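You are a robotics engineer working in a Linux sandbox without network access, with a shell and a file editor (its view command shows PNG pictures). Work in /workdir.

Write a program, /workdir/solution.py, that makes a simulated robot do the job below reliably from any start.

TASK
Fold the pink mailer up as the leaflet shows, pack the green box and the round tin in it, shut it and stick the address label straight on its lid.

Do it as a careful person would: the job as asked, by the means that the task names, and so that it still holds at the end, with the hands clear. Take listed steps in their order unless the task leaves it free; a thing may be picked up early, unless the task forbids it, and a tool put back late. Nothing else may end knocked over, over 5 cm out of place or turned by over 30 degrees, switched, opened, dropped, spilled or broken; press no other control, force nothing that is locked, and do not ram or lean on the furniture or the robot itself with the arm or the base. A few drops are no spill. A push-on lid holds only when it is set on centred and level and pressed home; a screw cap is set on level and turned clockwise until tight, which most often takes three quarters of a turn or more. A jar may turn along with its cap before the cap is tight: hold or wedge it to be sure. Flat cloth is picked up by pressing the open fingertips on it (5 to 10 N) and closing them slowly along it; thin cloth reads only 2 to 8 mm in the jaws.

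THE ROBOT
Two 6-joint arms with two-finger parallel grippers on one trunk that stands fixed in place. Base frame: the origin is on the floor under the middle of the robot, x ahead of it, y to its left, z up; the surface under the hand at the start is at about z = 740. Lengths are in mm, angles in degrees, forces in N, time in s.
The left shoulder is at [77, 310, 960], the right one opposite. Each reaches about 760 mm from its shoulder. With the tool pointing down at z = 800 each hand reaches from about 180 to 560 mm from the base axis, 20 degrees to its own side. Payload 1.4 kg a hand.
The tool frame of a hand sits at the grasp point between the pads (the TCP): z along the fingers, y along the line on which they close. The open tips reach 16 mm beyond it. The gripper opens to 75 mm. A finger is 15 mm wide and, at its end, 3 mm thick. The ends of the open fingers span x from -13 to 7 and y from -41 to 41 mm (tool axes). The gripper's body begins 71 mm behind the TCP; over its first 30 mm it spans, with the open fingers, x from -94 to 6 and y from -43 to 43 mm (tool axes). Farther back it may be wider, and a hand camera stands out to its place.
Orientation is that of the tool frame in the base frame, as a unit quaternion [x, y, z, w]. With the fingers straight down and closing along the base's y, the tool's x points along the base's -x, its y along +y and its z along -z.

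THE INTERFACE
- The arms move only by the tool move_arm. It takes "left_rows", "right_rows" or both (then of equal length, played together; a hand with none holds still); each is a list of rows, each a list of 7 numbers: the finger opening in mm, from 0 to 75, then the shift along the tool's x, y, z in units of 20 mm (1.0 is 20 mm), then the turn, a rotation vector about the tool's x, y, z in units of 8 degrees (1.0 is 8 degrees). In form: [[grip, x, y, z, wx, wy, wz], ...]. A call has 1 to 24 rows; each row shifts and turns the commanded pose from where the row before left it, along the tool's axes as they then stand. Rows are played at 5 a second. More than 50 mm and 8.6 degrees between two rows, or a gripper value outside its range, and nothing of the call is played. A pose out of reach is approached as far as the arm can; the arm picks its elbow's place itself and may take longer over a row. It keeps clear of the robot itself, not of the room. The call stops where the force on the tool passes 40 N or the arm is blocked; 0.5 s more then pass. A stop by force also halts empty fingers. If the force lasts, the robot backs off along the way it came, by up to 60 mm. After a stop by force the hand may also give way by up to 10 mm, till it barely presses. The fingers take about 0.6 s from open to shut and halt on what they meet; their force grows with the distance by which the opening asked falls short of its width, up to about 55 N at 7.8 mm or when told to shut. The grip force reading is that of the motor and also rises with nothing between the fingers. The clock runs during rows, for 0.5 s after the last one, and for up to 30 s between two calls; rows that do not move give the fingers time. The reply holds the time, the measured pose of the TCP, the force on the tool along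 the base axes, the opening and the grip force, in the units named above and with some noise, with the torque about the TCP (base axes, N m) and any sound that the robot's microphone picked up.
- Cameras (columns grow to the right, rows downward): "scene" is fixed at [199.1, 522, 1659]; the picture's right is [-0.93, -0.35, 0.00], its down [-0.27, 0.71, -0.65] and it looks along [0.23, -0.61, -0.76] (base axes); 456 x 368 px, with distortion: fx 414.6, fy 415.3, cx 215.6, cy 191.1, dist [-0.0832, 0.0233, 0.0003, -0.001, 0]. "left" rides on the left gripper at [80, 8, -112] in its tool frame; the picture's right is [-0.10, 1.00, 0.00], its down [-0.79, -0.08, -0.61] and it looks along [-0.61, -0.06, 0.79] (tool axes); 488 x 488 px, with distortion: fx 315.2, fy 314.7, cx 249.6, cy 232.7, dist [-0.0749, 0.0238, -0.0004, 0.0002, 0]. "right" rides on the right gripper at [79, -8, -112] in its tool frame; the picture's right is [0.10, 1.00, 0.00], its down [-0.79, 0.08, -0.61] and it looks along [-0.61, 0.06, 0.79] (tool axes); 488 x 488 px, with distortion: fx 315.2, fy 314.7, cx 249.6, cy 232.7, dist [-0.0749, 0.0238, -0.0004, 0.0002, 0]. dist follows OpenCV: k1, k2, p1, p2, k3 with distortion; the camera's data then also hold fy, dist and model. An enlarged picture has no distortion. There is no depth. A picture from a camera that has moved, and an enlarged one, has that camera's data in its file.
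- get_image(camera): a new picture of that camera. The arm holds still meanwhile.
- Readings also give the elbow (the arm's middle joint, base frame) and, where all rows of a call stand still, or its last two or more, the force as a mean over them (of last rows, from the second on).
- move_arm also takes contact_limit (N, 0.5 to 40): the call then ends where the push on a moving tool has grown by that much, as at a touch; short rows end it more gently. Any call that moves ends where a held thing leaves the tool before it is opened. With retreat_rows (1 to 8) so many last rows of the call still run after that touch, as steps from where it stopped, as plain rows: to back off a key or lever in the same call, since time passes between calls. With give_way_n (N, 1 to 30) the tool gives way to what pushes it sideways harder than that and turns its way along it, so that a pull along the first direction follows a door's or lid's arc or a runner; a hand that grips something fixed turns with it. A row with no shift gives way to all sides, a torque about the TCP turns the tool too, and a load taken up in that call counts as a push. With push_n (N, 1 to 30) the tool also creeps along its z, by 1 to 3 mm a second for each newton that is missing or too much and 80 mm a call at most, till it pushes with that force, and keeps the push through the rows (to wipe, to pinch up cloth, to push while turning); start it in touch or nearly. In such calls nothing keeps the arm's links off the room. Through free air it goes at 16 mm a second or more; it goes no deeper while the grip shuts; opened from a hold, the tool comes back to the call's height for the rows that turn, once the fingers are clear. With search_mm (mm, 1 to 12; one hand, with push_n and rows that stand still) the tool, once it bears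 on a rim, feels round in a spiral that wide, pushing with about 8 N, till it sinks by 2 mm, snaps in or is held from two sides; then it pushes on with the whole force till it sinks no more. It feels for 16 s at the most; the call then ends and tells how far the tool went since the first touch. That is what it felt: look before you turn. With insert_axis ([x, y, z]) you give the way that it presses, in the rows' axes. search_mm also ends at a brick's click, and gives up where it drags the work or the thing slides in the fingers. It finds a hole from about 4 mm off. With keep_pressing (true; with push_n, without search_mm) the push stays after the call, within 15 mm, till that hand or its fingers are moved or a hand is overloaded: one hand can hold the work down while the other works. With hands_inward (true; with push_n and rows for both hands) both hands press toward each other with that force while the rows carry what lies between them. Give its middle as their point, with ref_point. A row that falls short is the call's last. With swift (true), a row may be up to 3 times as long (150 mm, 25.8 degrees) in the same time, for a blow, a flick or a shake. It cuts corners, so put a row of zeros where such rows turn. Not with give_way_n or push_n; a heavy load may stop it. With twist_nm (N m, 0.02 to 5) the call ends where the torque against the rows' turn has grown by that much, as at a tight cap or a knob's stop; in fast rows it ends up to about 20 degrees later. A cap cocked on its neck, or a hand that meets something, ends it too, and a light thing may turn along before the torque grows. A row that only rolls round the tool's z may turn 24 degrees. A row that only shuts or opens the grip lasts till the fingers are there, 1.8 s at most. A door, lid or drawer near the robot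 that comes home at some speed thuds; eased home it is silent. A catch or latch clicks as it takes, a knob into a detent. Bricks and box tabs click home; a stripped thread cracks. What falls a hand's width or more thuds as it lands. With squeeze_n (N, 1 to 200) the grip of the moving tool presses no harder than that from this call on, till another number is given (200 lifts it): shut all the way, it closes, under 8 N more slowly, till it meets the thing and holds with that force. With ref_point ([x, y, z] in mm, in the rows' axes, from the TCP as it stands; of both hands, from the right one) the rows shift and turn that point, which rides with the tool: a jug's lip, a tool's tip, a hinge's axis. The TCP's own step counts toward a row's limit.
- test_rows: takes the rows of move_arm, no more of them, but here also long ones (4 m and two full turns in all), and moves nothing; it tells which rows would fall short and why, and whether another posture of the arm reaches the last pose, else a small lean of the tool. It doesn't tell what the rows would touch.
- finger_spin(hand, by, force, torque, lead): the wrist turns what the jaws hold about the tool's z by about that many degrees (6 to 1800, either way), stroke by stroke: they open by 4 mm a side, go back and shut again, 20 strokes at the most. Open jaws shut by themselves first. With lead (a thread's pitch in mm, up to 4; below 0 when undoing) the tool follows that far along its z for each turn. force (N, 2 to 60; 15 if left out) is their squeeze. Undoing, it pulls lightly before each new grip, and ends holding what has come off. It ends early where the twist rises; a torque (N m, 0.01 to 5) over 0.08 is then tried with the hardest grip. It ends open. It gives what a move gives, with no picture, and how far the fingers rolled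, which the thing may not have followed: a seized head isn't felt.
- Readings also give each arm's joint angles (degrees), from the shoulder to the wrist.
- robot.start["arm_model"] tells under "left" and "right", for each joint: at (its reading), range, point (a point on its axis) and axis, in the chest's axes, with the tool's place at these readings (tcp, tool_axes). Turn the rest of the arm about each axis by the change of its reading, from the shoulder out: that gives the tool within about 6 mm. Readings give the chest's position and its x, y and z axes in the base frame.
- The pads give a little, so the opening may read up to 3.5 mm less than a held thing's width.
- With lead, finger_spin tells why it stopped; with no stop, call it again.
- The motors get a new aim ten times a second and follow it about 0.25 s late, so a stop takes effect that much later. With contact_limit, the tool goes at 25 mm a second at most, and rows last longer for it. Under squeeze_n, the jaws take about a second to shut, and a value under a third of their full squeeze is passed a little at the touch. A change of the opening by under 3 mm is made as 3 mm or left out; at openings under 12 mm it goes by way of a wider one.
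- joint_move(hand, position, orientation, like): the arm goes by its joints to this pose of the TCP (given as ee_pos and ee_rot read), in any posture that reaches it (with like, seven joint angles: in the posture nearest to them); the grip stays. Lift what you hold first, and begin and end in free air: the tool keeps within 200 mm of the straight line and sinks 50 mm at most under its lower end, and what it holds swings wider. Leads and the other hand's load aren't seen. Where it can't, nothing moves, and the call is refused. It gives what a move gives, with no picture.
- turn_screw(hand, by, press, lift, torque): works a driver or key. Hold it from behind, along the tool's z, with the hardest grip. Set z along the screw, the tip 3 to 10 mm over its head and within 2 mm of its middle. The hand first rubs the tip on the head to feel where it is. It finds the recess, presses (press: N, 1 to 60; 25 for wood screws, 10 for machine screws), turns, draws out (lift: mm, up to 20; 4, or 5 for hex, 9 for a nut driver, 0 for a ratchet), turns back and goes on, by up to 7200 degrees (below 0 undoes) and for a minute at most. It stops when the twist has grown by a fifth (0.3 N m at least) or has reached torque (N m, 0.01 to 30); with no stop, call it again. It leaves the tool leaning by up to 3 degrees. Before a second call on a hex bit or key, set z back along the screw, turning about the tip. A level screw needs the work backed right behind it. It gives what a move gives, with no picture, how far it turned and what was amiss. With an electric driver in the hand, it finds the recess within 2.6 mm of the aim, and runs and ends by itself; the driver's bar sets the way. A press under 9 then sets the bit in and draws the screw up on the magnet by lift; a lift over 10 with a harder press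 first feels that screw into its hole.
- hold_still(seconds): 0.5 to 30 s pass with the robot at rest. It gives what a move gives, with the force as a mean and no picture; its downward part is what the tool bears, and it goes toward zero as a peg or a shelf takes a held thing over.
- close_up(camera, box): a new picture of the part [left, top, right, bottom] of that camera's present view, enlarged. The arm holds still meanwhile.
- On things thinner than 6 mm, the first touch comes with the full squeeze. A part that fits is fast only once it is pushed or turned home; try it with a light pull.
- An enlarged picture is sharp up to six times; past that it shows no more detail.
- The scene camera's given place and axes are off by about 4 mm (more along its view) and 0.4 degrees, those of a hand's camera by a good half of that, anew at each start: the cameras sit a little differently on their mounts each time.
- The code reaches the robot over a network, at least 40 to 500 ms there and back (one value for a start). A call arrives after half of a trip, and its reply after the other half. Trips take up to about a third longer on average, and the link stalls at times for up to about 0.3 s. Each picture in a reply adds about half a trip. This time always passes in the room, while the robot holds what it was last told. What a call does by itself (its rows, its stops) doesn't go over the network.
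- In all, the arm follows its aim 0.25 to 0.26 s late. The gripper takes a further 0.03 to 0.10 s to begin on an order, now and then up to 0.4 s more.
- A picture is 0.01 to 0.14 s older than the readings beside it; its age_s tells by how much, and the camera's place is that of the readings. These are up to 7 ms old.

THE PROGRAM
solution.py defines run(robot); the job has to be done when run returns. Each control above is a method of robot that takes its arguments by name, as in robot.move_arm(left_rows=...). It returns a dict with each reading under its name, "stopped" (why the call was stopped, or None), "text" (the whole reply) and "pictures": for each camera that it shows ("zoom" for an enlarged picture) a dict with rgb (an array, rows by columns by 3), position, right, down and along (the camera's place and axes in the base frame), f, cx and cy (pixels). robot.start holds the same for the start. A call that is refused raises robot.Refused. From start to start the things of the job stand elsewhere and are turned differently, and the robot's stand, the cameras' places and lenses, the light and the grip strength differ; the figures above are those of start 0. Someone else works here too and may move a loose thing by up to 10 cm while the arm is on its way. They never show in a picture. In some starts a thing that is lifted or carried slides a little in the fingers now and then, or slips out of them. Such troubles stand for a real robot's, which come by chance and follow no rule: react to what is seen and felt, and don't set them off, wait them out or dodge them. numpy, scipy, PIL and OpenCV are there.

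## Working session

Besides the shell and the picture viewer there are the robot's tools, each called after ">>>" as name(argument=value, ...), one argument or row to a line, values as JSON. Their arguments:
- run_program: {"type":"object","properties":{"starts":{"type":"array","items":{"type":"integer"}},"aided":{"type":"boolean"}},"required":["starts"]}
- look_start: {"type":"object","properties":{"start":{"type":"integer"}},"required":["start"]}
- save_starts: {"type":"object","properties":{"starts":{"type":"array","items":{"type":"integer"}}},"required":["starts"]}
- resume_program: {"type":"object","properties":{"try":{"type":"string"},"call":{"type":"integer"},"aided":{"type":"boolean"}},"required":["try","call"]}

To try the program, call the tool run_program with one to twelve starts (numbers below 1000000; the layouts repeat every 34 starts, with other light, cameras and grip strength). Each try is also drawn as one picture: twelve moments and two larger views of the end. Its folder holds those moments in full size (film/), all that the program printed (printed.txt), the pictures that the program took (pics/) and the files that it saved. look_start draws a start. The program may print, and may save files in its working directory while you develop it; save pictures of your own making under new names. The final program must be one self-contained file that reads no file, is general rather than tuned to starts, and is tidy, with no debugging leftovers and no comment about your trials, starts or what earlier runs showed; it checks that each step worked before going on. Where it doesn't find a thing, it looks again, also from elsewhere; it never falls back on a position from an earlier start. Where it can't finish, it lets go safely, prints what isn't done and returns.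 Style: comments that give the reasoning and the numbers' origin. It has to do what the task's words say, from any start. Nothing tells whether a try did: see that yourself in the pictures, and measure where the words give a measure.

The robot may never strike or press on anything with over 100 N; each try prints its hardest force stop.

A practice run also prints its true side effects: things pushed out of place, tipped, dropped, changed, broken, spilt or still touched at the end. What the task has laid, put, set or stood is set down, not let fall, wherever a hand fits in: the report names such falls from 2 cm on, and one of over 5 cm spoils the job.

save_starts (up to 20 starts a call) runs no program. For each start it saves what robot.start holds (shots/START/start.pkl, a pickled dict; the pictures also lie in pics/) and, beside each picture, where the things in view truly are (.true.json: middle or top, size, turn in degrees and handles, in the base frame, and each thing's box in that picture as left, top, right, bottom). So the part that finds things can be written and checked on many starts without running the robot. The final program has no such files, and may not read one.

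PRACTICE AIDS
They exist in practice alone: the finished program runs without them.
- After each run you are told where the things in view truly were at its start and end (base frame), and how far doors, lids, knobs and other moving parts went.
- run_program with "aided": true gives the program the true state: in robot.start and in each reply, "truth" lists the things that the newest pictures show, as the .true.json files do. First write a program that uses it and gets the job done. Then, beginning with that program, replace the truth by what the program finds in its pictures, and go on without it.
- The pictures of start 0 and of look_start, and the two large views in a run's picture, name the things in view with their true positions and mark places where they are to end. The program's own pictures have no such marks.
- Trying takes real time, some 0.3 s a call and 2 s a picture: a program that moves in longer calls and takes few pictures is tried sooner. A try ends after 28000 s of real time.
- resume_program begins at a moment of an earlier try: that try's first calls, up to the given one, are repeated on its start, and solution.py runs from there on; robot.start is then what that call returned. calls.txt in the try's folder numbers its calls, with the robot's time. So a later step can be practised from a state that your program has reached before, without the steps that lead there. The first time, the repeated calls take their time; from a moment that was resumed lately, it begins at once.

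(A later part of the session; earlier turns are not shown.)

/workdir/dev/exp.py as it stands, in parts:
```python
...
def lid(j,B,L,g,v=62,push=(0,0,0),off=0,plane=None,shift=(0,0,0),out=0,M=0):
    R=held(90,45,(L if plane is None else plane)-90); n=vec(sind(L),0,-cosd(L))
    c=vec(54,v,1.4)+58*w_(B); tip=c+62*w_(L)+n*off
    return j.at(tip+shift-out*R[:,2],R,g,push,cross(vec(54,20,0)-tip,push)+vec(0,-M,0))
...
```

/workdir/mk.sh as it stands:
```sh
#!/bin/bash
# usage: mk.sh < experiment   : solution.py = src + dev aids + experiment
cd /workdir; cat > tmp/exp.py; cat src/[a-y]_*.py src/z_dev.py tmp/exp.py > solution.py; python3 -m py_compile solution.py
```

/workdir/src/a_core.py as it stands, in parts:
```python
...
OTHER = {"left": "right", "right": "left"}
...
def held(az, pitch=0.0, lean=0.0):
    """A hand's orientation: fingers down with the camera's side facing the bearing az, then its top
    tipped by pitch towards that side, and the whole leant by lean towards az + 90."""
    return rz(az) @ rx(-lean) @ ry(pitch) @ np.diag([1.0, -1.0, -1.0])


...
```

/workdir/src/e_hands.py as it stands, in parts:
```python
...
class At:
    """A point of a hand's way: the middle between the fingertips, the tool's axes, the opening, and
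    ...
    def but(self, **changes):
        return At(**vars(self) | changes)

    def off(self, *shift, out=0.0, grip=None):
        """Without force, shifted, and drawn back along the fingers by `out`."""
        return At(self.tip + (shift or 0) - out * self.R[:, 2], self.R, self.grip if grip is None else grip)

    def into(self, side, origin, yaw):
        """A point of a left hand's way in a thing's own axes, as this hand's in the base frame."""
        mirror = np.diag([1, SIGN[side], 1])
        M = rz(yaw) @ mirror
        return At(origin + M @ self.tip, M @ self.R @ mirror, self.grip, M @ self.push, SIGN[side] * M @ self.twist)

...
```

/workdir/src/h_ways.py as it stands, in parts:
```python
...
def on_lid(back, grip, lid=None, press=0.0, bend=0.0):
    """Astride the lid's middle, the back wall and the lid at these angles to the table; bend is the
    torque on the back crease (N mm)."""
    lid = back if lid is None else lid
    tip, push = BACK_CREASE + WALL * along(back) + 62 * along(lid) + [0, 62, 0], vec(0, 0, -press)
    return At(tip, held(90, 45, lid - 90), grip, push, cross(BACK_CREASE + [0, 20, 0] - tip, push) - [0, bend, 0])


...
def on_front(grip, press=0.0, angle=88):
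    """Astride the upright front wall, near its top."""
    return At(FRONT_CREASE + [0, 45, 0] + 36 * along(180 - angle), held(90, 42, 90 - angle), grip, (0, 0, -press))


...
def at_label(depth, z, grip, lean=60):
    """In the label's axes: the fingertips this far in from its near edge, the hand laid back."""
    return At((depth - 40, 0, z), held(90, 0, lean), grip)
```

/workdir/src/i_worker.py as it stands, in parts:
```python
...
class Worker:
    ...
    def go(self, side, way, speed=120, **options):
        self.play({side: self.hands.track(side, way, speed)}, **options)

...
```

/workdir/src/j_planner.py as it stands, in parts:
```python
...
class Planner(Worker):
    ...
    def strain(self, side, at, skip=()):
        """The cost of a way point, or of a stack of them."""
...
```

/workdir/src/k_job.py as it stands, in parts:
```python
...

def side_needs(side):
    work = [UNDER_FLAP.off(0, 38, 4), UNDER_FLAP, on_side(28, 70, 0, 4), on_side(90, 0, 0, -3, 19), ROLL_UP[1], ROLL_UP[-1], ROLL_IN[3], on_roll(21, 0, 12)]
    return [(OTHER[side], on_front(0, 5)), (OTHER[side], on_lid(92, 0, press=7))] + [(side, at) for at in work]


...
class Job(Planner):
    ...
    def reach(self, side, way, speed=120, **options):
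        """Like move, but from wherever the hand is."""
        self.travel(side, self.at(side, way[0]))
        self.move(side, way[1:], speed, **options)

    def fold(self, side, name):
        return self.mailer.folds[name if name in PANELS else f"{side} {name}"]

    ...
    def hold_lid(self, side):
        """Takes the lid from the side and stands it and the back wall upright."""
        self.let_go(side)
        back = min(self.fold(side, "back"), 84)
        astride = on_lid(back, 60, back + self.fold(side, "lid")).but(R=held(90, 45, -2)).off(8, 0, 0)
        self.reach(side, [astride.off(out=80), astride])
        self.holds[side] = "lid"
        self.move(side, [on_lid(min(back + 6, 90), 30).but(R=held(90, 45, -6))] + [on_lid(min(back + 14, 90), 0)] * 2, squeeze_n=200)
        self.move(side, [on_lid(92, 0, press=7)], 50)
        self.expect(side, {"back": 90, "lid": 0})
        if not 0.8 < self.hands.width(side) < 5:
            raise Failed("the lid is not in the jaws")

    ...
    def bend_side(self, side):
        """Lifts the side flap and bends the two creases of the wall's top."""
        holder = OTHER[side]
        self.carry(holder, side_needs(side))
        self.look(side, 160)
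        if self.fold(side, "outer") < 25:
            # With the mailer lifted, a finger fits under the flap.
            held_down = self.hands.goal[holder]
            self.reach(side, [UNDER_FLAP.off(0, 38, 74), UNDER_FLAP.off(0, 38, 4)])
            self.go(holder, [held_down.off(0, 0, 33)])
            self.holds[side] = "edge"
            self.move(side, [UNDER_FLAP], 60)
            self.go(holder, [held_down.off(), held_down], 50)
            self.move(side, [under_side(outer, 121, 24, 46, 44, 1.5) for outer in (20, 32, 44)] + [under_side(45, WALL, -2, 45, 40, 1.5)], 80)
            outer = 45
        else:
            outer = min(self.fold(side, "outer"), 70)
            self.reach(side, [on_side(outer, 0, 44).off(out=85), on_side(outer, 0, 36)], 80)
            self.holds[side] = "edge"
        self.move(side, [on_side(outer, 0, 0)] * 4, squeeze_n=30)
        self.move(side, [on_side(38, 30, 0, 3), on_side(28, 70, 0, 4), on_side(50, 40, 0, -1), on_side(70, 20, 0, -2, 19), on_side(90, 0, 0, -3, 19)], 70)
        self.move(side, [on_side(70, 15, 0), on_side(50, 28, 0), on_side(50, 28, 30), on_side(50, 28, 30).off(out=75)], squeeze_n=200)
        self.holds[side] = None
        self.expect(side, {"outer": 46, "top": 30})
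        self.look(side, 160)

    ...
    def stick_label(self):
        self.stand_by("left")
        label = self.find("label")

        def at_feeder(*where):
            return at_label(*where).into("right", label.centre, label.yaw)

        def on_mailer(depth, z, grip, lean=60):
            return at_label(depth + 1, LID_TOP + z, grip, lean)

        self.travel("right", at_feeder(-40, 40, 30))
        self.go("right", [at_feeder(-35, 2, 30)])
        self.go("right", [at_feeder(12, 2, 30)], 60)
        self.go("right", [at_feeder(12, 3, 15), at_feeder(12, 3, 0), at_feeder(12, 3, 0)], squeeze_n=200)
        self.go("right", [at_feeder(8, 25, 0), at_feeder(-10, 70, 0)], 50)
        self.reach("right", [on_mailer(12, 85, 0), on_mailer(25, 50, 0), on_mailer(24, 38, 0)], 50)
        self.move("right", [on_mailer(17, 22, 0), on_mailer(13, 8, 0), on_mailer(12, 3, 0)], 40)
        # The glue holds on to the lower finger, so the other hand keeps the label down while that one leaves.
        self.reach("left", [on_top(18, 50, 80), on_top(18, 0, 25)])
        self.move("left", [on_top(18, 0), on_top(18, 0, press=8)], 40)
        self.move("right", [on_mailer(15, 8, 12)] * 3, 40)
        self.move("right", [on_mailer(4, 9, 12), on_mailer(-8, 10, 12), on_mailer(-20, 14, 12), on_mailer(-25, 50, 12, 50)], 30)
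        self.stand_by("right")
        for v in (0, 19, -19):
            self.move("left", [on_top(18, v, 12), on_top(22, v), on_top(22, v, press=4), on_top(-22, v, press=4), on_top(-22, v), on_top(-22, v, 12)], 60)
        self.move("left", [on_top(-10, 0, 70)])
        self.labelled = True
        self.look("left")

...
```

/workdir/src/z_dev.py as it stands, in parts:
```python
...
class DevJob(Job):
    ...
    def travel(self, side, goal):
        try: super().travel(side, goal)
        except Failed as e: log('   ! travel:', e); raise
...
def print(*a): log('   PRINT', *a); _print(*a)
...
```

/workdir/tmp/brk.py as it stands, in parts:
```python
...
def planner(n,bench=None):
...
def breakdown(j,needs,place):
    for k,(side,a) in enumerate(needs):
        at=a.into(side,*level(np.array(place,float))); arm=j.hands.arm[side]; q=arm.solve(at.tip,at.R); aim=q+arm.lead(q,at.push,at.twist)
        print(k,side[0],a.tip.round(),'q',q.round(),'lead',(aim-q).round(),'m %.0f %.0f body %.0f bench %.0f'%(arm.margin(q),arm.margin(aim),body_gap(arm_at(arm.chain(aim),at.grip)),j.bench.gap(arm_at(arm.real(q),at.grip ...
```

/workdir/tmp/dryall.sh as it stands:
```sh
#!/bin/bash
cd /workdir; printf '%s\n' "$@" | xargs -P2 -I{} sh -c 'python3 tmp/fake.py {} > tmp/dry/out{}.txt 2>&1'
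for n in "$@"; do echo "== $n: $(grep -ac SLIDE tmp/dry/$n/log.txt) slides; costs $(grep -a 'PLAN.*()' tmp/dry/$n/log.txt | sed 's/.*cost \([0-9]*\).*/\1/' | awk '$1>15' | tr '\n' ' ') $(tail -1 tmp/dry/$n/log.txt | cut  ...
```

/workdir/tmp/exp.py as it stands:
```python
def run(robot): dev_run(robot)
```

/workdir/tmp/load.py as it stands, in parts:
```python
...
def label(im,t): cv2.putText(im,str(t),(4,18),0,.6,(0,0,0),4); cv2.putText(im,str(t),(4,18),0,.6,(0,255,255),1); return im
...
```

```bash
cd /workdir; time tmp/dryall.sh $(seq 0 33)
```

```text
== 0: 1 slides; costs  #292 601.4 ===== END cpu 5
== 1: 0 slides; costs 184  #290 593.0 ===== END cpu 6
== 2: 0 slides; costs 143  #295 600.4 ===== END cpu 7
== 3: 1 slides; costs 111 103 28 40 22 36  #300 613.4 ===== END cpu 8
== 4: 0 slides; costs  #278 570.0 ===== END cpu 5
== 5: 0 slides; costs 134 158  #306 619.2 ===== END cpu 8
== 6: 0 slides; costs  #288 590.4 ===== END cpu 6
== 7: 1 slides; costs 93 93  #305 624.0 ===== END cpu 8
== 8: 1 slides; costs 25  #289 586.2 ===== END cpu 6
== 9: 0 slides; costs 31 104 102  #312 631.6 ===== END cpu 8
== 10: 1 slides; costs 180 135 27 24 24 148     PRINT FAILED sticking the label on
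      4    ! travel: the right hand has no free way to [ 311. -281.  855.]
      1    PRINT FAILED sticking the label on
      4    PRINT sticking the label on: the right hand has no free way to [ 311. -281.  855.]
== 11: 2 slides; costs 204 221 198 171 73 29     PRINT FAILED rolling the right wall
      4    ! travel: the left hand has no free way to [531. 235. 909.]
      1    PRINT FAILED rolling the right wall
      4    PRINT rolling the right wall: the left hand has no free way to [531. 235. 909.]
== 12: 0 slides; costs 107 133  #308 627.6 ===== END cpu 8
== 13: 0 slides; costs  #297 609.4 ===== END cpu 6
== 14: 0 slides; costs 86  #296 597.0 ===== END cpu 7
== 15: 0 slides; costs 65 60 117 111  #298 610.6 ===== END cpu 8
== 16: 0 slides; costs     PRINT FAILED rolling the right wall
      4    ! travel: the left hand has no free way to [521. 148. 909.]
      1    PRINT FAILED rolling the right wall
      4    PRINT rolling the right wall: the left hand has no free way to [521. 148. 909.]
== 17: 1 slides; costs  #300 608.6 ===== END cpu 7
== 18: 0 slides; costs  #289 588.8 ===== END cpu 6
== 19: 0 slides; costs 19 229 139  #312 633.6 ===== END cpu 8
== 20: 1 slides; costs 99 90  #299 603.8 ===== END cpu 7
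== 21: 1 slides; costs 198 198 26 53     PRINT FAILED rolling the right wall
      4    ! travel: the left hand has no free way to [541. 257. 909.]
      1    PRINT FAILED rolling the right wall
      4    PRINT rolling the right wall: the left hand has no free way to [541. 257. 909.]
== 22: 1 slides; costs 349 195 30 96 17 18  #315 641.4 ===== END cpu 9
== 23: 0 slides; costs 45 77  #295 600.8 ===== END cpu 7
== 24: 1 slides; costs 216 217     PRINT FAILED rolling the right wall
      4    ! travel: the left hand has no free way to [523. 275. 909.]
      1    PRINT FAILED rolling the right wall
      4    PRINT rolling the right wall: the left hand has no free way to [523. 275. 909.]
== 25: 1 slides; costs 71 85 22 81 18     PRINT FAILED rolling the right wall
      4    ! travel: the left hand has no free way to [508. 230. 909.]
      1    PRINT FAILED rolling the right wall
      4    PRINT rolling the right wall: the left hand has no free way to [508. 230. 909.]
== 26: 0 slides; costs     PRINT FAILED rolling the right wall
      4    ! travel: the left hand has no free way to [524. 150. 909.]
      1    PRINT FAILED rolling the right wall
      4    PRINT rolling the right wall: the left hand has no free way to [524. 150. 909.]
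== 27: 1 slides; costs 61 228 127 94 175 77 76 76 76     PRINT FAILED rolling the right wall
      4    ! travel: the left hand has no free way to [511. 119. 909.]
      1    PRINT FAILED rolling the right wall
      4    PRINT rolling the right wall: the left hand has no free way to [511. 119. 909.]
== 28: 0 slides; costs  #273 564.0 ===== END cpu 5
== 29: 0 slides; costs  #274 567.2 ===== END cpu 5
== 30: 0 slides; costs 96 201  #321 642.0 ===== END cpu 9
== 31: 0 slides; costs 21 141 140 18     PRINT FAILED sticking the label on
      4    ! travel: the right hand has no free way to [ 354. -242.  855.]
      1    PRINT FAILED sticking the label on
      4    PRINT sticking the label on: the right hand has no free way to [ 354. -242.  855.]
== 32: 1 slides; costs 118 119 29 77 42     PRINT FAILED sticking the label on
      4    ! travel: the right hand has no free way to [ 338. -326.  855.]
      1    PRINT FAILED sticking the label on
      4    PRINT sticking the label on: the right hand has no free way to [ 338. -326.  855.]
== 33: 0 slides; costs 310 242  #310 626.8 ===== END cpu 8
real	2m2.025s
user	3m59.225s
sys	0m2.446s
```

```bash
cd /workdir; python3 - <<'E'
exec(open('/workdir/tmp/brk.py').read())
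for n in range(34):
    j=planner(n); b=j.bench.blocks['label']; out=[]
    for lean in (60,50):
      for pitch in (0,15,30,45):
        c=[]
        for d,z in ((-12,25),(-10,2),(12,2),(0,60)):
            at=At((d-40,0,z),held(90,pitch,lean),30).into('right',b.centre,b.yaw); c.append(j.strain('right',at,('label','feeder')))
        out.append(max(c))
    if max(out)>5: print(n,b.centre[:2],round(b.yaw),np.round(out))
j=planner(10); b=j.bench.blocks['label']
breakdown(j,[('right',At((d-40,0,z+75),held(90,p,60),30)) for p in (0,30) for d,z in ((-35,2),(-10,2),(12,2))],(*b.centre[:2],b.yaw))
E
```

```text
0 [ 565. -370.] -6 [ 0.  0.  0.  8.  0.  0.  0. 27.]
2 [ 477. -170.] 17 [ 0.  0.  0. 21.  0.  0.  0. 45.]
3 [ 483. -226.] -15 [ 0.  0.  0. 61.  0.  0.  0.  0.]
5 [ 443. -295.] -13 [  0. 107. 294.  82.   0.   1.  19.   1.]
6 [ 531. -266.] 12 [  0.   0.   1. 502.   0.   0.  11. 545.]
7 [ 369. -230.] -7 [  29. 1135. 6089. 5035.    0.  441. 1433. 1307.]
9 [ 431. -188.] -17 [  0.   0.  12. 622.   0.   0.   0.  40.]
10 [ 389. -299.] -13 [ 218. 1451. 3318. 1127.   13.  533.  924.  345.]
11 [ 467. -218.] 19 [   5.    0.   23. 1071.    0.    0.   47.  974.]
13 [ 519. -357.] 18 [   5.  247. 1697. 5130.   30.  342. 1548. 4572.]
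14 [ 453. -302.] -9 [ 0. 82. 98.  1.  0.  0.  0.  0.]
15 [ 400. -173.] -14 [   0.    0.  145. 1576.    0.    0.   21.  339.]
19 [ 433. -193.] -18 [  0.   0.  10. 605.   0.   0.   0.  37.]
20 [ 498. -279.] -23 [ 0.  0.  0. 39.  0.  0.  0.  0.]
21 [ 416. -275.] -11 [   7.  481. 1078.  553.    0.   67.  277.   93.]
22 [ 470. -242.] -3 [0. 2. 8. 0. 0. 0. 0. 0.]
23 [ 464. -284.] -22 [  0.   0.  19. 214.   0.   0.   0.   1.]
24 [ 473. -257.] 29 [   1.  261. 1942. 4766.   15.  337. 1671. 4881.]
25 [ 437. -203.] -25 [  0.   0.   0. 440.   0.   0.   0.  16.]
26 [ 570. -231.] 21 [   0.    0.   59. 1107.    0.    0.  110. 1073.]
27 [ 394. -195.] 0 [   3.  486. 1491. 1076.    0.   77.  427.  275.]
30 [ 469. -290.] -28 [  0.   0.   1. 253.   0.   0.   0.   0.]
31 [ 429. -215.] 20 [ 302.  187.   64. 1713.   14.    3.   91. 1388.]
32 [ 418. -318.] 6 [ 821.  472.  275. 3132.  161.   39.  284. 2282.]
0 r [-75.   0.  77.] q [ 41.  18. 177. -60. 134. -55.] lead [0. 0. 0. 0. 0. 0.] m -2 -2 body -15 bench 33 cost 458
1 r [-50.   0.  77.] q [ 34.  20. 174. -64. 129. -62.] lead [0. 0. 0. 0. 0. 0.] m 1 1 body -3 bench 16 cost 222
2 r [-28.   0.  77.] q [ 29.  22. 171. -65. 125. -66.] lead [0. 0. 0. 0. 0. 0.] m 4 4 body 10 bench 7 cost 101
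3 r [-75.   0.  77.] q [  1. 108. 190. 179.  72. -83.] lead [0. 0. 0. 0. 0. 0.] m -91 -91 body -69 bench 5 cost 12231
4 r [-50.   0.  77.] q [  -2.   54.  186. -122.   69.  -84.] lead [0. 0. 0. 0. 0. 0.] m -34 -34 body -54 bench 15 cost 3347
5 r [-28.   0.  77.] q [  -4.   38.  181. -101.   68.  -85.] lead [0. 0. 0. 0. 0. 0.] m -13 -13 body -34 bench 7 cost 1329
```

```bash
cd /workdir; python3 - <<'E'
exec(open('/workdir/tmp/brk.py').read())
for n in range(34):
    j=planner(n); b=j.bench.blocks['label']; out=[]
    for lean in (60,52,45):
      for pitch in (-30,-15,0,15):
        c=[]
        for d,z in ((-22,25),(-18,2),(12,2),(0,60)):
            at=At((d-40,0,z),held(90,pitch,lean),30).into('right',b.centre,b.yaw); c.append(j.strain('right',at,('label','feeder')))
        out.append(max(c))
    if out[2]>5: print(n,b.centre[:2],round(b.yaw),np.round(out).astype(int).reshape(3,4).tolist())
E
```

```text
7 [ 369. -230.] -7 [[0, 0, 38, 1303], [0, 0, 2, 715], [0, 0, 0, 209]]
10 [ 389. -299.] -13 [[0, 0, 294, 1873], [0, 0, 57, 917], [0, 0, 1, 262]]
11 [ 467. -218.] 19 [[0, 0, 24, 7], [0, 0, 0, 0], [0, 0, 0, 0]]
13 [ 519. -357.] 18 [[0, 0, 10, 305], [0, 0, 35, 390], [0, 0, 55, 418]]
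14 [ 453. -302.] -9 [[0, 0, 6, 195], [0, 0, 0, 12], [0, 0, 0, 0]]
21 [ 416. -275.] -11 [[0, 0, 17, 684], [0, 0, 0, 217], [0, 0, 0, 14]]
24 [ 473. -257.] 29 [[46, 29, 5, 336], [0, 0, 21, 403], [0, 0, 33, 412]]
27 [ 394. -195.] 0 [[0, 0, 7, 666], [0, 0, 0, 228], [0, 0, 0, 18]]
31 [ 429. -215.] 20 [[0, 120, 515, 341], [0, 6, 92, 37], [0, 0, 1, 0]]
32 [ 418. -318.] 6 [[10, 550, 1153, 672], [0, 126, 424, 166], [0, 6, 49, 5]]
```

```bash
cd /workdir; cat > tmp/sub.py <<'E'
def sub(f,a,b,n=1):
    f='/workdir/src/'+[x for x in __import__('os').listdir('/workdir/src') if x.startswith(f)][0]
    s=open(f).read(); assert s.count(a)>=1,(f,a); assert n==0 or s.count(a)==1,('many',f,a); open(f,'w').write(s.replace(a,b))
E
python3 - <<'E'
exec(open('/workdir/tmp/sub.py').read())
sub('k','''        astride = on_lid(back, 60, back + self.fold(side, "lid")).but(R=held(90, 45, -2)).off(8, 0, 0)
        self.reach(side, [astride.off(out=80), astride])''','''        self.reach(side, beside_lid(back, back + self.fold(side, "lid")))''')
sub('k','''def side_needs(side):''','''def beside_lid(back, lid):
    """The way in from the side to the leaning lid."""
    astride = on_lid(back, 60, lid).but(R=held(90, 45, -2)).off(8, 0, 0)
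    return [astride.off(0, 80, 25), astride]


def side_needs(side, mailer):''')
sub('k','''    return [(OTHER[side], on_front(0, 5)), (OTHER[side], on_lid(92, 0, press=7))] + [(side, at) for at in work]''','''    holds = [on_front(0, 5)] + (beside_lid(68, 68) + [on_lid(92, 0, press=7)] if mailer.folds["back"] < 82 else [])
    return [(OTHER[side], at) for at in holds] + [(side, at) for at in work]''')
sub('k','side_needs(side))','side_needs(side, self.mailer))',0)
sub('k','''        def at_feeder(*where):
            return at_label(*where).into("right", label.centre, label.yaw)
''','''        def at_feeder(depth, z, grip, lean):
            return at_label(depth, z, grip, lean).into("right", label.centre, label.yaw)
''')
sub('k','''        self.travel("right", at_feeder(-40, 40, 30))
        self.go("right", [at_feeder(-35, 2, 30)])
        self.go("right", [at_feeder(12, 2, 30)], 60)
        self.go("right", [at_feeder(12, 3, 15), at_feeder(12, 3, 0), at_feeder(12, 3, 0)], squeeze_n=200)
        self.go("right", [at_feeder(8, 25, 0), at_feeder(-10, 70, 0)], 50)
''','''        # The flatter the hand lies the less it bends the label, but the nearer its wrist comes to the stand.
        lean = min((60, 52, 45, 40), key=lambda lean: self.strain("right", at_feeder(-22, 2, 30, lean), ("label", "feeder")) - lean / 2)
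        self.travel("right", at_feeder(-24, 25, 30, lean))
        self.go("right", [at_feeder(-22, 2, 30, lean), at_feeder(12, 2, 30, lean)], 60)
        self.go("right", [at_feeder(12, 3, grip, lean) for grip in (15, 0, 0)], squeeze_n=200)
        self.go("right", [at_feeder(8, 25, 0, lean), at_feeder(-5, 70, 0, lean)], 50)
''')
E
echo "def run(robot): dev_run(robot, extra=True)" | ./mk.sh; tmp/dryall.sh 5 14 28 10 32 11 27
```

```text
== 5: 0 slides; costs 134 158  #305 619.0 ===== END cpu 8
== 14: 0 slides; costs 86  #295 597.8 ===== END cpu 8
== 28: 0 slides; costs  #272 563.6 ===== END cpu 5
== 10: 1 slides; costs 180 135 27 24 24 187  #325 661.2 ===== END cpu 10
== 32: 1 slides; costs 118 119 29 77 42  #300 622.4 ===== END cpu 8
== 11: 2 slides; costs 204 221 198 171 73 29  #309 634.0 ===== END cpu 10
== 27: 1 slides; costs 61 228 127 94 175 100 18  #306 627.8 ===== END cpu 10
```

>>> run_program(
  starts=[39,48,62],
  aided=true,
)

```text
start 39: the program ran to its end; ended at 497 s after 276 calls; force stops 0; side effects: none; picture: runs/079_start39/film.png
truly, at the start (base frame, mm): pink mailer middle [338.0, -79.0, 741.0], turned -88.0 degrees; green box middle [502.0, 187.0, 749.0], turned -137.0 degrees; pink mailer inside top [342.0, -79.0, 743.0], turned -88.0 degrees; round tin middle [325.0, 218.0, 748.0], turned -100.0 degrees; address label middle [443.0, -295.0, 815.0], turned -103.0 degrees; pink mailer left inner wall middle [331.0, 102.0, 741.0], turned to 0.0 degrees (shut 90.0, open 0.0); pink mailer left wall top middle [332.0, 70.0, 741.0], turned to 0.0 degrees (shut 90.0, open 0.0); pink mailer front wall middle [255.0, -82.0, 741.0], turned to 0.0 degrees (shut 90.0, open 0.0); pink mailer right outer wall middle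 [342.0, -197.0, 741.0], turned to -0.0 degrees (shut 90.0, open 0.0); pink mailer right front ear middle [260.0, -191.0, 741.0], turned to -0.0 degrees (shut 90.0, open 0.0); pink mailer left outer wall middle [333.0, 38.0, 741.0], turned to -0.0 degrees (shut 90.0, open 0.0); pink mailer right wall top middle [343.0, -229.0, 741.0], turned to 0.0 degrees (shut 90.0, open 0.0); pink mailer back wall middle [421.0, -76.0, 741.0], turned to -0.0 degrees (shut 90.0, open 0.0); pink mailer right back ear middle [423.0, -185.0, 741.0], turned to 0.0 degrees (shut 90.0, open 0.0); pink mailer left front ear middle [252.0, 26.0, 741.0], turned to -0.0 degrees (shut 90.0, open 0.0); pink mailer right inner wall middle [344.0, -261.0, 741.0], turned to 0.0 degrees (shut 90.0, open 0.0)
truly, at the end (base frame, mm): pink mailer middle [341.0, -74.0, 741.0], turned -87.0 degrees; green box middle [502.0, 187.0, 749.0], turned -137.0 degrees; pink mailer inside top [345.0, -74.0, 743.0], turned -87.0 degrees; round tin middle [325.0, 218.0, 748.0], turned -100.0 degrees; address label middle [443.0, -295.0, 815.0], turned -103.0 degrees; pink mailer right inner wall middle [350.0, -256.0, 742.0], turned to -0.0 degrees (shut 90.0, open 0.0); pink mailer right wall top middle [348.0, -224.0, 742.0], turned to -0.0 degrees (shut 90.0, open 0.0); pink mailer right front ear middle [265.0, -187.0, 742.0], turned to 0.1 degrees (shut 90.0, open 0.0); pink mailer right outer wall middle [347.0, -192.0, 742.0], turned to 0.2 degrees (shut 90.0, open 0.0); label feeder middle [485.0, -305.0, 777.0], turned -103.0 degrees; pink mailer left front ear middle [253.0, 30.0, 742.0], turned to 0.0 degrees (shut 90.0, open 0.0); pink mailer left outer wall middle [335.0, 43.0, 742.0], turned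 to 0.1 degrees (shut 90.0, open 0.0); pink mailer left wall top middle [333.0, 76.0, 742.0], turned to -0.0 degrees (shut 90.0, open 0.0); pink mailer left inner wall middle [331.0, 107.0, 742.0], turned to -0.0 degrees (shut 90.0, open 0.0); pink mailer right back ear middle [428.0, -178.0, 745.0], turned to 0.1 degrees (shut 90.0, open 0.0); pink mailer front wall middle [258.0, -78.0, 742.0], turned to 0.0 degrees (shut 90.0, open 0.0)
truly, parts that move: pink mailer left inner wall turns from 90 (shut) to 0 (open) degrees: 0 at the start, 0 to 0 on the way, -0 at the end; pink mailer left wall top turns from 90 (shut) to 0 (open) degrees: 0 at the start, 0 to 0 on the way, -0 at the end; pink mailer front wall turns from 90 (shut) to 0 (open) degrees: 0 at the start, 0 to 0.1 on the way, 0 at the end; pink mailer right outer wall turns from 90 (shut) to 0 (open) degrees: -0 at the start, -0 to 0.2 on the way, 0.2 at the end; pink mailer right front ear turns from 90 (shut) to 0 (open) degrees: -0 at the start, -0 to 0.1 on the way, 0.1 at the end; pink mailer left outer wall turns from 90 (shut) to 0 (open) degrees: -0 at the start, -0 to 0.1 on the way, 0.1 at the end; pink mailer right wall top turns from 90 (shut) to 0 (open) degrees: 0 at the start, 0 to 0 on the way, -0 at the end; pink mailer back wall turns from 90 (shut) to 0 (open) degrees: -0 at the start, -0.1 to 35.9 on the way, 7.4 at the end
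raising the back wall: the back crease will not start
raising the back wall: the back crease will not start
raising the back wall: the lid is not in the jaws
raising the back wall: the lid is not in the jaws
FAILED raising the back wall

start 48: the program ran to its end; ended at 418 s after 264 calls; force stops 1, the hardest at 40 N; side effects: none; picture: runs/079_start48/film.png
truly, at the start (base frame, mm): pink mailer middle [321.0, -39.0, 741.0], turned -86.0 degrees; green box middle [361.0, 203.0, 749.0], turned -12.0 degrees; pink mailer inside top [325.0, -39.0, 743.0], turned -86.0 degrees; round tin middle [466.0, 218.0, 748.0], turned 32.0 degrees; address label middle [453.0, -302.0, 815.0], turned -99.0 degrees; pink mailer left inner wall middle [307.0, 142.0, 741.0], turned to 0.0 degrees (shut 90.0, open 0.0); pink mailer left wall top middle [309.0, 110.0, 741.0], turned to 0.0 degrees (shut 90.0, open 0.0); pink mailer left outer wall middle [312.0, 78.0, 741.0], turned to -0.0 degrees (shut 90.0, open 0.0); pink mailer left back ear middle [394.0, 75.0, 741.0], turned to 0.0 degrees (shut 90.0, open 0.0); pink mailer front wall middle [238.0, -45.0, 741.0], turned to 0.0 degrees (shut 90.0, open 0.0); pink mailer right front ear middle [248.0, -154.0, 741.0], turned to -0.0 degrees (shut 90.0, open 0.0); pink mailer left front ear middle [231.0, 63.0, 741.0], turned to -0.0 degrees (shut 90.0, open 0.0); pink mailer left lid wing middle [478.0, 71.0, 741.0], turned to 0.0 degrees (shut 90.0, open 0.0); pink mailer right outer wall middle [330.0, -156.0, 741.0], turned to -0.0 degrees (shut 90.0, open 0.0); pink mailer right wall top middle [332.0, -189.0, 741.0], turned to 0.0 degrees (shut 90.0, open 0.0); earth block middle [480.0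, 358.0, 760.0], turned -90.0 degrees
truly, at the end (base frame, mm): pink mailer middle [334.0, -52.0, 741.0], turned -84.0 degrees; green box middle [361.0, 203.0, 749.0], turned -12.0 degrees; pink mailer inside top [338.0, -51.0, 743.0], turned -84.0 degrees; round tin middle [466.0, 218.0, 748.0], turned 32.0 degrees; address label middle [453.0, -302.0, 815.0], turned -99.0 degrees; pink mailer right inner wall middle [354.0, -232.0, 742.0], turned to -0.0 degrees (shut 90.0, open 0.0); pink mailer right wall top middle [350.0, -201.0, 742.0], turned to -0.0 degrees (shut 90.0, open 0.0); pink mailer right front ear middle [265.0, -169.0, 742.0], turned to 0.2 degrees (shut 90.0, open 0.0); pink mailer right outer wall middle [347.0, -169.0, 742.0], turned to 0.1 degrees (shut 90.0, open 0.0); label feeder middle [496.0, -309.0, 777.0], turned -99.0 degrees; pink mailer left front ear middle [241.0, 47.0, 742.0], turned to 0.0 degrees (shut 90.0, open 0.0); pink mailer left outer wall middle [321.0, 65.0, 742.0], turned to 0.1 degrees (shut 90.0, open 0.0); pink mailer left wall top middle [317.0, 97.0, 742.0], turned to -0.1 degrees (shut 90.0, open 0.0); pink mailer left inner wall middle [314.0, 129.0, 742.0], turned to -0.1 degrees (shut 90.0, open 0.0); pink mailer right back ear middle [427.0, -151.0, 746.0], turned to 0.1 degrees (shut 90.0, open 0.0); pink mailer left back ear middle [402.0, 64.0, 751.0], turned to 12.8 degrees (shut 90.0, open 0.0)
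truly, parts that move: pink mailer left inner wall turns from 90 (shut) to 0 (open) degrees: 0 at the start, -0.1 to 0 on the way, -0.1 at the end; pink mailer left wall top turns from 90 (shut) to 0 (open) degrees: 0 at the start, -0.1 to 0 on the way, -0.1 at the end; pink mailer left outer wall turns from 90 (shut) to 0 (open) degrees: -0 at the start, -0 to 0.8 on the way, 0.1 at the end; pink mailer left back ear turns from 90 (shut) to 0 (open) degrees: 0 at the start, 0 to 32.6 on the way, 12.8 at the end; pink mailer front wall turns from 90 (shut) to 0 (open) degrees: 0 at the start, 0 to 0.4 on the way, 0 at the end; pink mailer right front ear turns from 90 (shut) to 0 (open) degrees: -0 at the start, -0 to 0.2 on the way, 0.2 at the end; pink mailer left front ear turns from 90 (shut) to 0 (open) degrees: -0 at the start, -0 to -0 on the way, 0 at the end; pink mailer left lid wing turns from 90 (shut) to 0 (open) degrees: 0 at the start, -1.5 to 25.3 on the way, 25.3 at the end
raising the back wall: stopped in row 5 (left hand): the force on the tool passed its limit at 40 N (the readings are from after the stop); the commanded pose is now the measured one
raising the back wall: the lid is not in the jaws
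raising the back wall: the lid is not in the jaws
raising the back wall: the lid is not in the jaws
FAILED raising the back wall

start 62: the program ran to its end; ended at 433 s after 224 calls; force stops 0; side effects: none; picture: runs/079_start62/film.png
truly, at the start (base frame, mm): pink mailer middle [358.0, -22.0, 741.0], turned -59.0 degrees; green box middle [560.0, 218.0, 749.0], turned 161.0 degrees; pink mailer inside top [362.0, -20.0, 743.0], turned -59.0 degrees; round tin middle [510.0, 322.0, 748.0], turned -63.0 degrees; address label middle [539.0, -182.0, 815.0], turned -86.0 degrees; pink mailer front wall middle [287.0, -64.0, 741.0], turned to 0.0 degrees (shut 90.0, open 0.0); pink mailer right front ear middle [344.0, -157.0, 741.0], turned to -0.0 degrees (shut 90.0, open 0.0); pink mailer right outer wall middle [419.0, -122.0, 741.0], turned to -0.0 degrees (shut 90.0, open 0.0); pink mailer right wall top middle [435.0, -150.0, 741.0], turned to 0.0 degrees (shut 90.0, open 0.0); pink mailer left front ear middle [232.0, 29.0, 741.0], turned to -0.0 degrees (shut 90.0, open 0.0); green lead middle [285.0, 528.0, 743.0]; pink mailer back wall middle [429.0, 21.0, 741.0], turned to -0.0 degrees (shut 90.0, open 0.0); pink mailer right inner wall middle [452.0, -177.0, 741.0], turned to 0.0 degrees (shut 90.0, open 0.0); pink mailer right back ear middle [484.0, -73.0, 741.0], turned to 0.0 degrees (shut 90.0, open 0.0); pink mailer left outer wall middle [298.0, 79.0, 741.0], turned to -0.0 degrees (shut 90.0, open 0.0); blue lead middle [365.0, 528.0, 743.0]
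truly, at the end (base frame, mm): pink mailer middle [360.0, -24.0, 741.0], turned -58.0 degrees; green box middle [560.0, 218.0, 749.0], turned 161.0 degrees; pink mailer inside top [364.0, -22.0, 743.0], turned -58.0 degrees; round tin middle [510.0, 322.0, 748.0], turned -63.0 degrees; address label middle [539.0, -182.0, 815.0], turned -86.0 degrees; pink mailer right inner wall middle [456.0, -179.0, 742.0], turned to -0.0 degrees (shut 90.0, open 0.0); pink mailer right front ear middle [348.0, -159.0, 742.0], turned to 0.1 degrees (shut 90.0, open 0.0); pink mailer right wall top middle [439.0, -152.0, 742.0], turned to -0.0 degrees (shut 90.0, open 0.0); pink mailer right outer wall middle [422.0, -124.0, 742.0], turned to 0.1 degrees (shut 90.0, open 0.0); label feeder middle [582.0, -179.0, 777.0], turned -86.0 degrees; pink mailer left wall top middle [282.0, 104.0, 742.0], turned to -0.0 degrees (shut 90.0, open 0.0); pink mailer left back ear middle [372.0, 110.0, 753.0], turned to 10.8 degrees (shut 90.0, open 0.0); pink mailer left outer wall middle [299.0, 76.0, 742.0], turned to 0.1 degrees (shut 90.0, open 0.0); pink mailer left inner wall middle [265.0, 131.0, 742.0], turned to -0.0 degrees (shut 90.0, open 0.0); pink mailer left lid wing middle [445.0, 139.0, 783.0], turned to 32.6 degrees (shut 90.0, open 0.0); pink mailer right back ear middle [486.0, -74.0, 749.0], turned to 0.1 degrees (shut 90.0, open 0.0)
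truly, parts that move: pink mailer front wall turns from 90 (shut) to 0 (open) degrees: 0 at the start, 0 to 0.1 on the way, 0 at the end; pink mailer right front ear turns from 90 (shut) to 0 (open) degrees: -0 at the start, -0 to 0.1 on the way, 0.1 at the end; pink mailer right outer wall turns from 90 (shut) to 0 (open) degrees: -0 at the start, -0 to 0.1 on the way, 0.1 at the end; pink mailer right wall top turns from 90 (shut) to 0 (open) degrees: 0 at the start, 0 to 0 on the way, -0 at the end; pink mailer left front ear turns from 90 (shut) to 0 (open) degrees: -0 at the start, -0 to -0 on the way, 0 at the end; pink mailer back wall turns from 90 (shut) to 0 (open) degrees: -0 at the start, -0 to 41.7 on the way, 15.2 at the end; pink mailer right inner wall turns from 90 (shut) to 0 (open) degrees: 0 at the start, 0 to 0 on the way, -0 at the end; pink mailer right back ear turns from 90 (shut) to 0 (open) degrees: 0 at the start, 0 to 0.1 on the way, 0.1 at the end
raising the back wall: the back crease will not start
raising the back wall: the lid is not in the jaws
raising the back wall: the lid is not in the jaws
raising the back wall: the lid is not in the jaws
FAILED raising the back wall
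```

```bash
cd /workdir; awk '/ck0/{f=1} f' runs/079_start39/log.txt | head -48 | cut -c1-190; grep -a SURVEY runs/079*/log.txt | cut -c1-330
```

```text
#57 67.3 ===== ck0 raising the back wall
   PLAN [323.6 -71.3   2.9] -> [323.6 -71.3   2.9] cost 0 () 0.0s
   PLAN [323.6 -71.3   2.9] -> [350.  12.  12.] cost 96 () 0.4s
#58 71.2 travel/travel R7 at [-19.2 -92.   66.9] d [ 0.8 -2.   0.6] r [ 0.2 -0.2 -0.5] F [1.8 0.  2.4] 
#59 72.5 raise_back/hold_base R3 at [-16.7 -65.6  14.2] d [ 3.3 -0.6  2.2] r [ 0.3 -0.2  0. ] F [ 0.1 -2.2  2.8] 
#60 75.5 raise_back/hold_base R11 at [-25.2 -67.5   0.3] d [-5.2 -2.5  2.3] r [-0.2  1.6  0.1] F [-1.4 -1.2 25.1] 
#61 77.5 travel/travel L6 at [-26.  137.3 236.5] d [-4.1  1.4  0.3] r [ 0.3 -0.2  0.5] F [-0.5  1.   0.1] 
#64 LOOK l true [323.6 -71.3   2.9] tilt 0  | moved [0. 0. 0.] | err [0. 0. 0.] {} 0.0s
#65 80.1 travel/travel L5 at [76.4 86.4 49.6] d [-2.4 -2.5  0.8] r [-0.   0.3  0. ] F [-6.4  6.   0.6] 
#66 81.2 raise_back/start_crease L2 at [79.1 85.6 15.1] d [ 0.3 -3.3  4.3] r [-0.3 -0.   0.1] F [-0.3 -1.6  1.6] 
#67 83.5 raise_back/start_crease L8 at [70.2 81.7  2.3] d [-3.7 -5.9  3.5] r [-1.   0.6 -0.3] F [ 5.6 -1.1  6.8] 
#68 85.2 raise_back/start_crease L5 at [71.9 82.8 -1.2] d [-2.1 -4.9 -0. ] r [-0.5  0.2 -0.6] F [ 5.2 -3.  16.8] 
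#69 91.1 raise_back/start_crease L2 at [75.5 83.7 -0.7] d [ 1.6 -3.9  0.5] r [-0.8 -0.4 -0.8] F [ 3.7 -1.8 16.4] w 64.8 
#70 96.6 raise_back/start_crease L24 at [44.6 81.9 10.3] d [-17.7  -4.9 -12.5] r [-0.3  3.7 -1.7] F [-0.6 -4.5 13.4] w 31.0 
#71 100.9 raise_back/start_crease L18 at [76.5 89.  58.4] d [-2.2  0.1 -4.4] r [-0.3  0.6 -0.1] F [-4.7  4.2 -1.8] 
#72 102.6 travel/travel L5 at [-20.  136.7 237.1] d [1.9 0.8 0.9] r [ 0.  -0.5 -0.1] F [ 3.9 -3.3  1.6] 
#75 LOOK l true [322.6 -71.3   2.9] tilt 0  | moved [-1. -0.  0.] | err [1. 0. 0.] {'B': 14} 0.0s
#76 105.2 travel/travel L5 at [76.5 90.  49.1] d [-2.3  1.1  0.3] r [-0.2  0.3  0.3] F [-6.7  5.8 -0.5] 
#77 106.3 raise_back/start_crease L2 at [78.3 87.8 14.1] d [-0.4 -1.   3.3] r [-0.4  0.   0.3] F [ 2.4 -2.8  1.5] 
#78 108.7 raise_back/start_crease L8 at [70.4 83.1  2.1] d [-3.5 -4.5  3.3] r [-0.7  0.9 -0.1] F [4.9 2.3 5.5] 
#79 110.4 raise_back/start_crease L5 at [72.2 83.7 -0.7] d [-1.7 -4.   0.5] r [-0.2  0.1 -0.7] F [ 7.6 -3.  16.5] 
#80 111.7 raise_back/start_crease L2 at [73.5 83.6 -1. ] d [-0.5 -4.   0.2] r [-0.7 -0.1 -0.5] F [ 4.4 -1.6 15.9] w 71.6 
    ! stopped in row 6 (left hand): the held thing left the tool; the commanded pose is now the measured one
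    ! refused joint_move it found no way there; nothing moved
    ! refused joint_move it found no way there; nothing moved
#81 114.3 raise_back/start_crease L24 at [61.  82.8  9.6] d [ -1.3  -4.  -13.2] r [-0.1 28.1 -1. ] F [ 0.4 -0.   0.9] w 48.2 stopped in row 6 (left hand): the held thing left the tool; the c
#83 121.1 raise_back/start_crease L25 at [49.3 81.1 10.8] d [-13.   -5.7 -12. ] r [-0.6  3.2 -1.6] F [ 3.  -2.7 12.9] w 29.2 
#83 121.1 raise_back/start_crease R9 at [-24.2 -63.5   0.2] d [-5.2  1.5  2.2] r [0.4 1.7 0. ] F [ 3.2 -1.2 26.4] 
#84 125.4 raise_back/start_crease L18 at [76.4 91.9 55.6] d [-2.3  3.  -7.2] r [0.7 0.9 0.3] F [-0.6  0.4 -1.2] 
#85 127.1 travel/travel L5 at [-17.5 135.7 232.6] d [ 4.4 -0.2 -3.7] r [0.1 1.1 0.2] F [ 5.1 -4.1  2. ] 
#88 LOOK l true [323.6 -70.3   2.9] tilt 0  | moved [1. 1. 0.] | err [-1. -1.  0.] {'B': 14} 0.0s
#89 129.7 travel/travel L5 at [76.  90.9 40.8] d [-2.7  2.  -8. ] r [-0.3  1.3  0.2] F [-6.8  6.5 -0.4] 
#90 130.8 raise_back/start_crease L2 at [75.4 89.4  8.1] d [-3.3  0.5 -2.7] r [-0.4  1.   0.1] F [ 0.6 -0.1  2.3] 
#91 133.1 raise_back/start_crease L8 at [69.9 85.6  4.5] d [-4.  -2.   5.7] r [-0.4  1.4  0. ] F [ 8.7 -1.1  9.2] 
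#92 134.8 raise_back/start_crease L5 at [71.7 88.2 -0.9] d [-2.3  0.6  0.3] r [ 1.7 -0.5 -0.9] F [-1.4  1.7 17.1] 
#93 140.7 raise_back/start_crease L2 at [72.2 88.5 -0.5] d [-1.7  0.9  0.7] r [ 1.7 -0.8 -0.9] F [ 2.7 -1.4 16.8] w 72.4 
#94 146.2 raise_back/start_crease L24 at [45.1 86.2 10.4] d [-17.2  -0.5 -12.4] r [ 0.6  4.  -1.5] F [ 0.1 -2.6 14.5] w 31.0 
#95 150.5 raise_back/start_crease L18 at [75.3 89.1 55. ] d [-3.4  0.2 -7.8] r [0.1 1.2 0.3] F [ 3.  -2.3 -3.8] 
#96 152.2 travel/travel L5 at [-16.3 136.2 234.6] d [ 5.5  0.3 -1.6] r [0.  0.7 0.3] F [ 3.8 -4.1  2.7] 
#99 LOOK l true [323.6 -70.3   2.9] tilt 0  | moved [0. 0. 0.] | err [0. 0. 0.] {'B': 14} 0.0s
#100 154.8 travel/travel L5 at [72.3 88.7 41.4] d [-6.4 -0.2 -7.4] r [-0.3  1.2  0.3] F [ 0.4 -0.1  1.3] 
#101 155.9 raise_back/start_crease L2 at [74.5 87.3  9.3] d [-4.3 -1.6 -1.5] r [-0.4  1.1  0.4] F [ 3.9 -5.3 -0.2] 
#102 158.2 raise_back/start_crease L8 at [67.3 83.   5.5] d [-6.6 -4.6  6.7] r [-0.8  1.5 -0.1] F [ 7.9 -0.1  8.8] 
#103 159.9 raise_back/start_crease L5 at [70.1 85.8 -0.5] d [-3.8 -1.8  0.7] r [ 1.2 -0.6 -0.6] F [ 0.2 -0.5 17.4] 
#104 165.8 raise_back/start_crease L2 at [71.8 86.5 -0.1] d [-2.1 -1.1  1.1] r [ 1.3 -1.  -0.6] F [ 1.9 -1.5 17.2] w 68.8 
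#105 171.3 raise_back/start_crease L24 at [46.6 82.8 10.4] d [-15.7  -4.  -12.4] r [-0.1  4.1 -1.6] F [ 1.  -3.4 14.3] w 28.8 
#106 175.6 raise_back/start_crease L18 at [76.5 90.6 54.9] d [-2.3  1.7 -7.9] r [0.7 1.  0.3] F [ 2.4 -3.6 -1.5] 
#107 177.3 travel/travel L5 at [-17.4 135.2 233.4] d [ 4.5 -0.8 -2.8] r [0.3 0.8 0. ] F [ 3.4 -3.4  1.4] 
runs/079_start39/log.txt:SURVEY [323.6 -71.3   2.9] gauge (array([338., -79.,   2.]), array([323.6, -71.3,   2.9])) edge 160.0 {'green box': (array([485.5, 197.7, 749. ]), 44), 'tin': (array([308. , 225.7, 748.5]), -80), 'label': (array([ 433.4, -286.4,  815.3]), -12), 'feeder': (array([ 475.4, -295.5,  777.3]), -12)}
runs/079_start48/log.txt:SURVEY [320.9 -43.    4.1] gauge (array([321., -39.,   4.]), array([320.9, -43. ,   4.1])) edge 210.0 {'green box': (array([363.8, 197.2, 749. ]), -12), 'tin': (array([467.3, 212.2, 748.5]), 5), 'label': (array([ 454.2, -308. ,  815.3]), -10), 'feeder': (array([ 496.6, -315.1,  777.3]), -10)}
runs/079_start62/log.txt:SURVEY [344.2 -15.7  31.9] gauge (array([358., -22.,  31.]), array([344.2, -15.7,  31.9])) edge 190.0 {'green box': (array([545.5, 228.8, 749. ]), -18), 'tin': (array([490.8, 331.7, 748.5]), 69), 'label': (array([ 527.8, -172.1,  815.3]), 6), 'feeder': (array([ 570.6, -167.5,  777.3]), 6)}
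```

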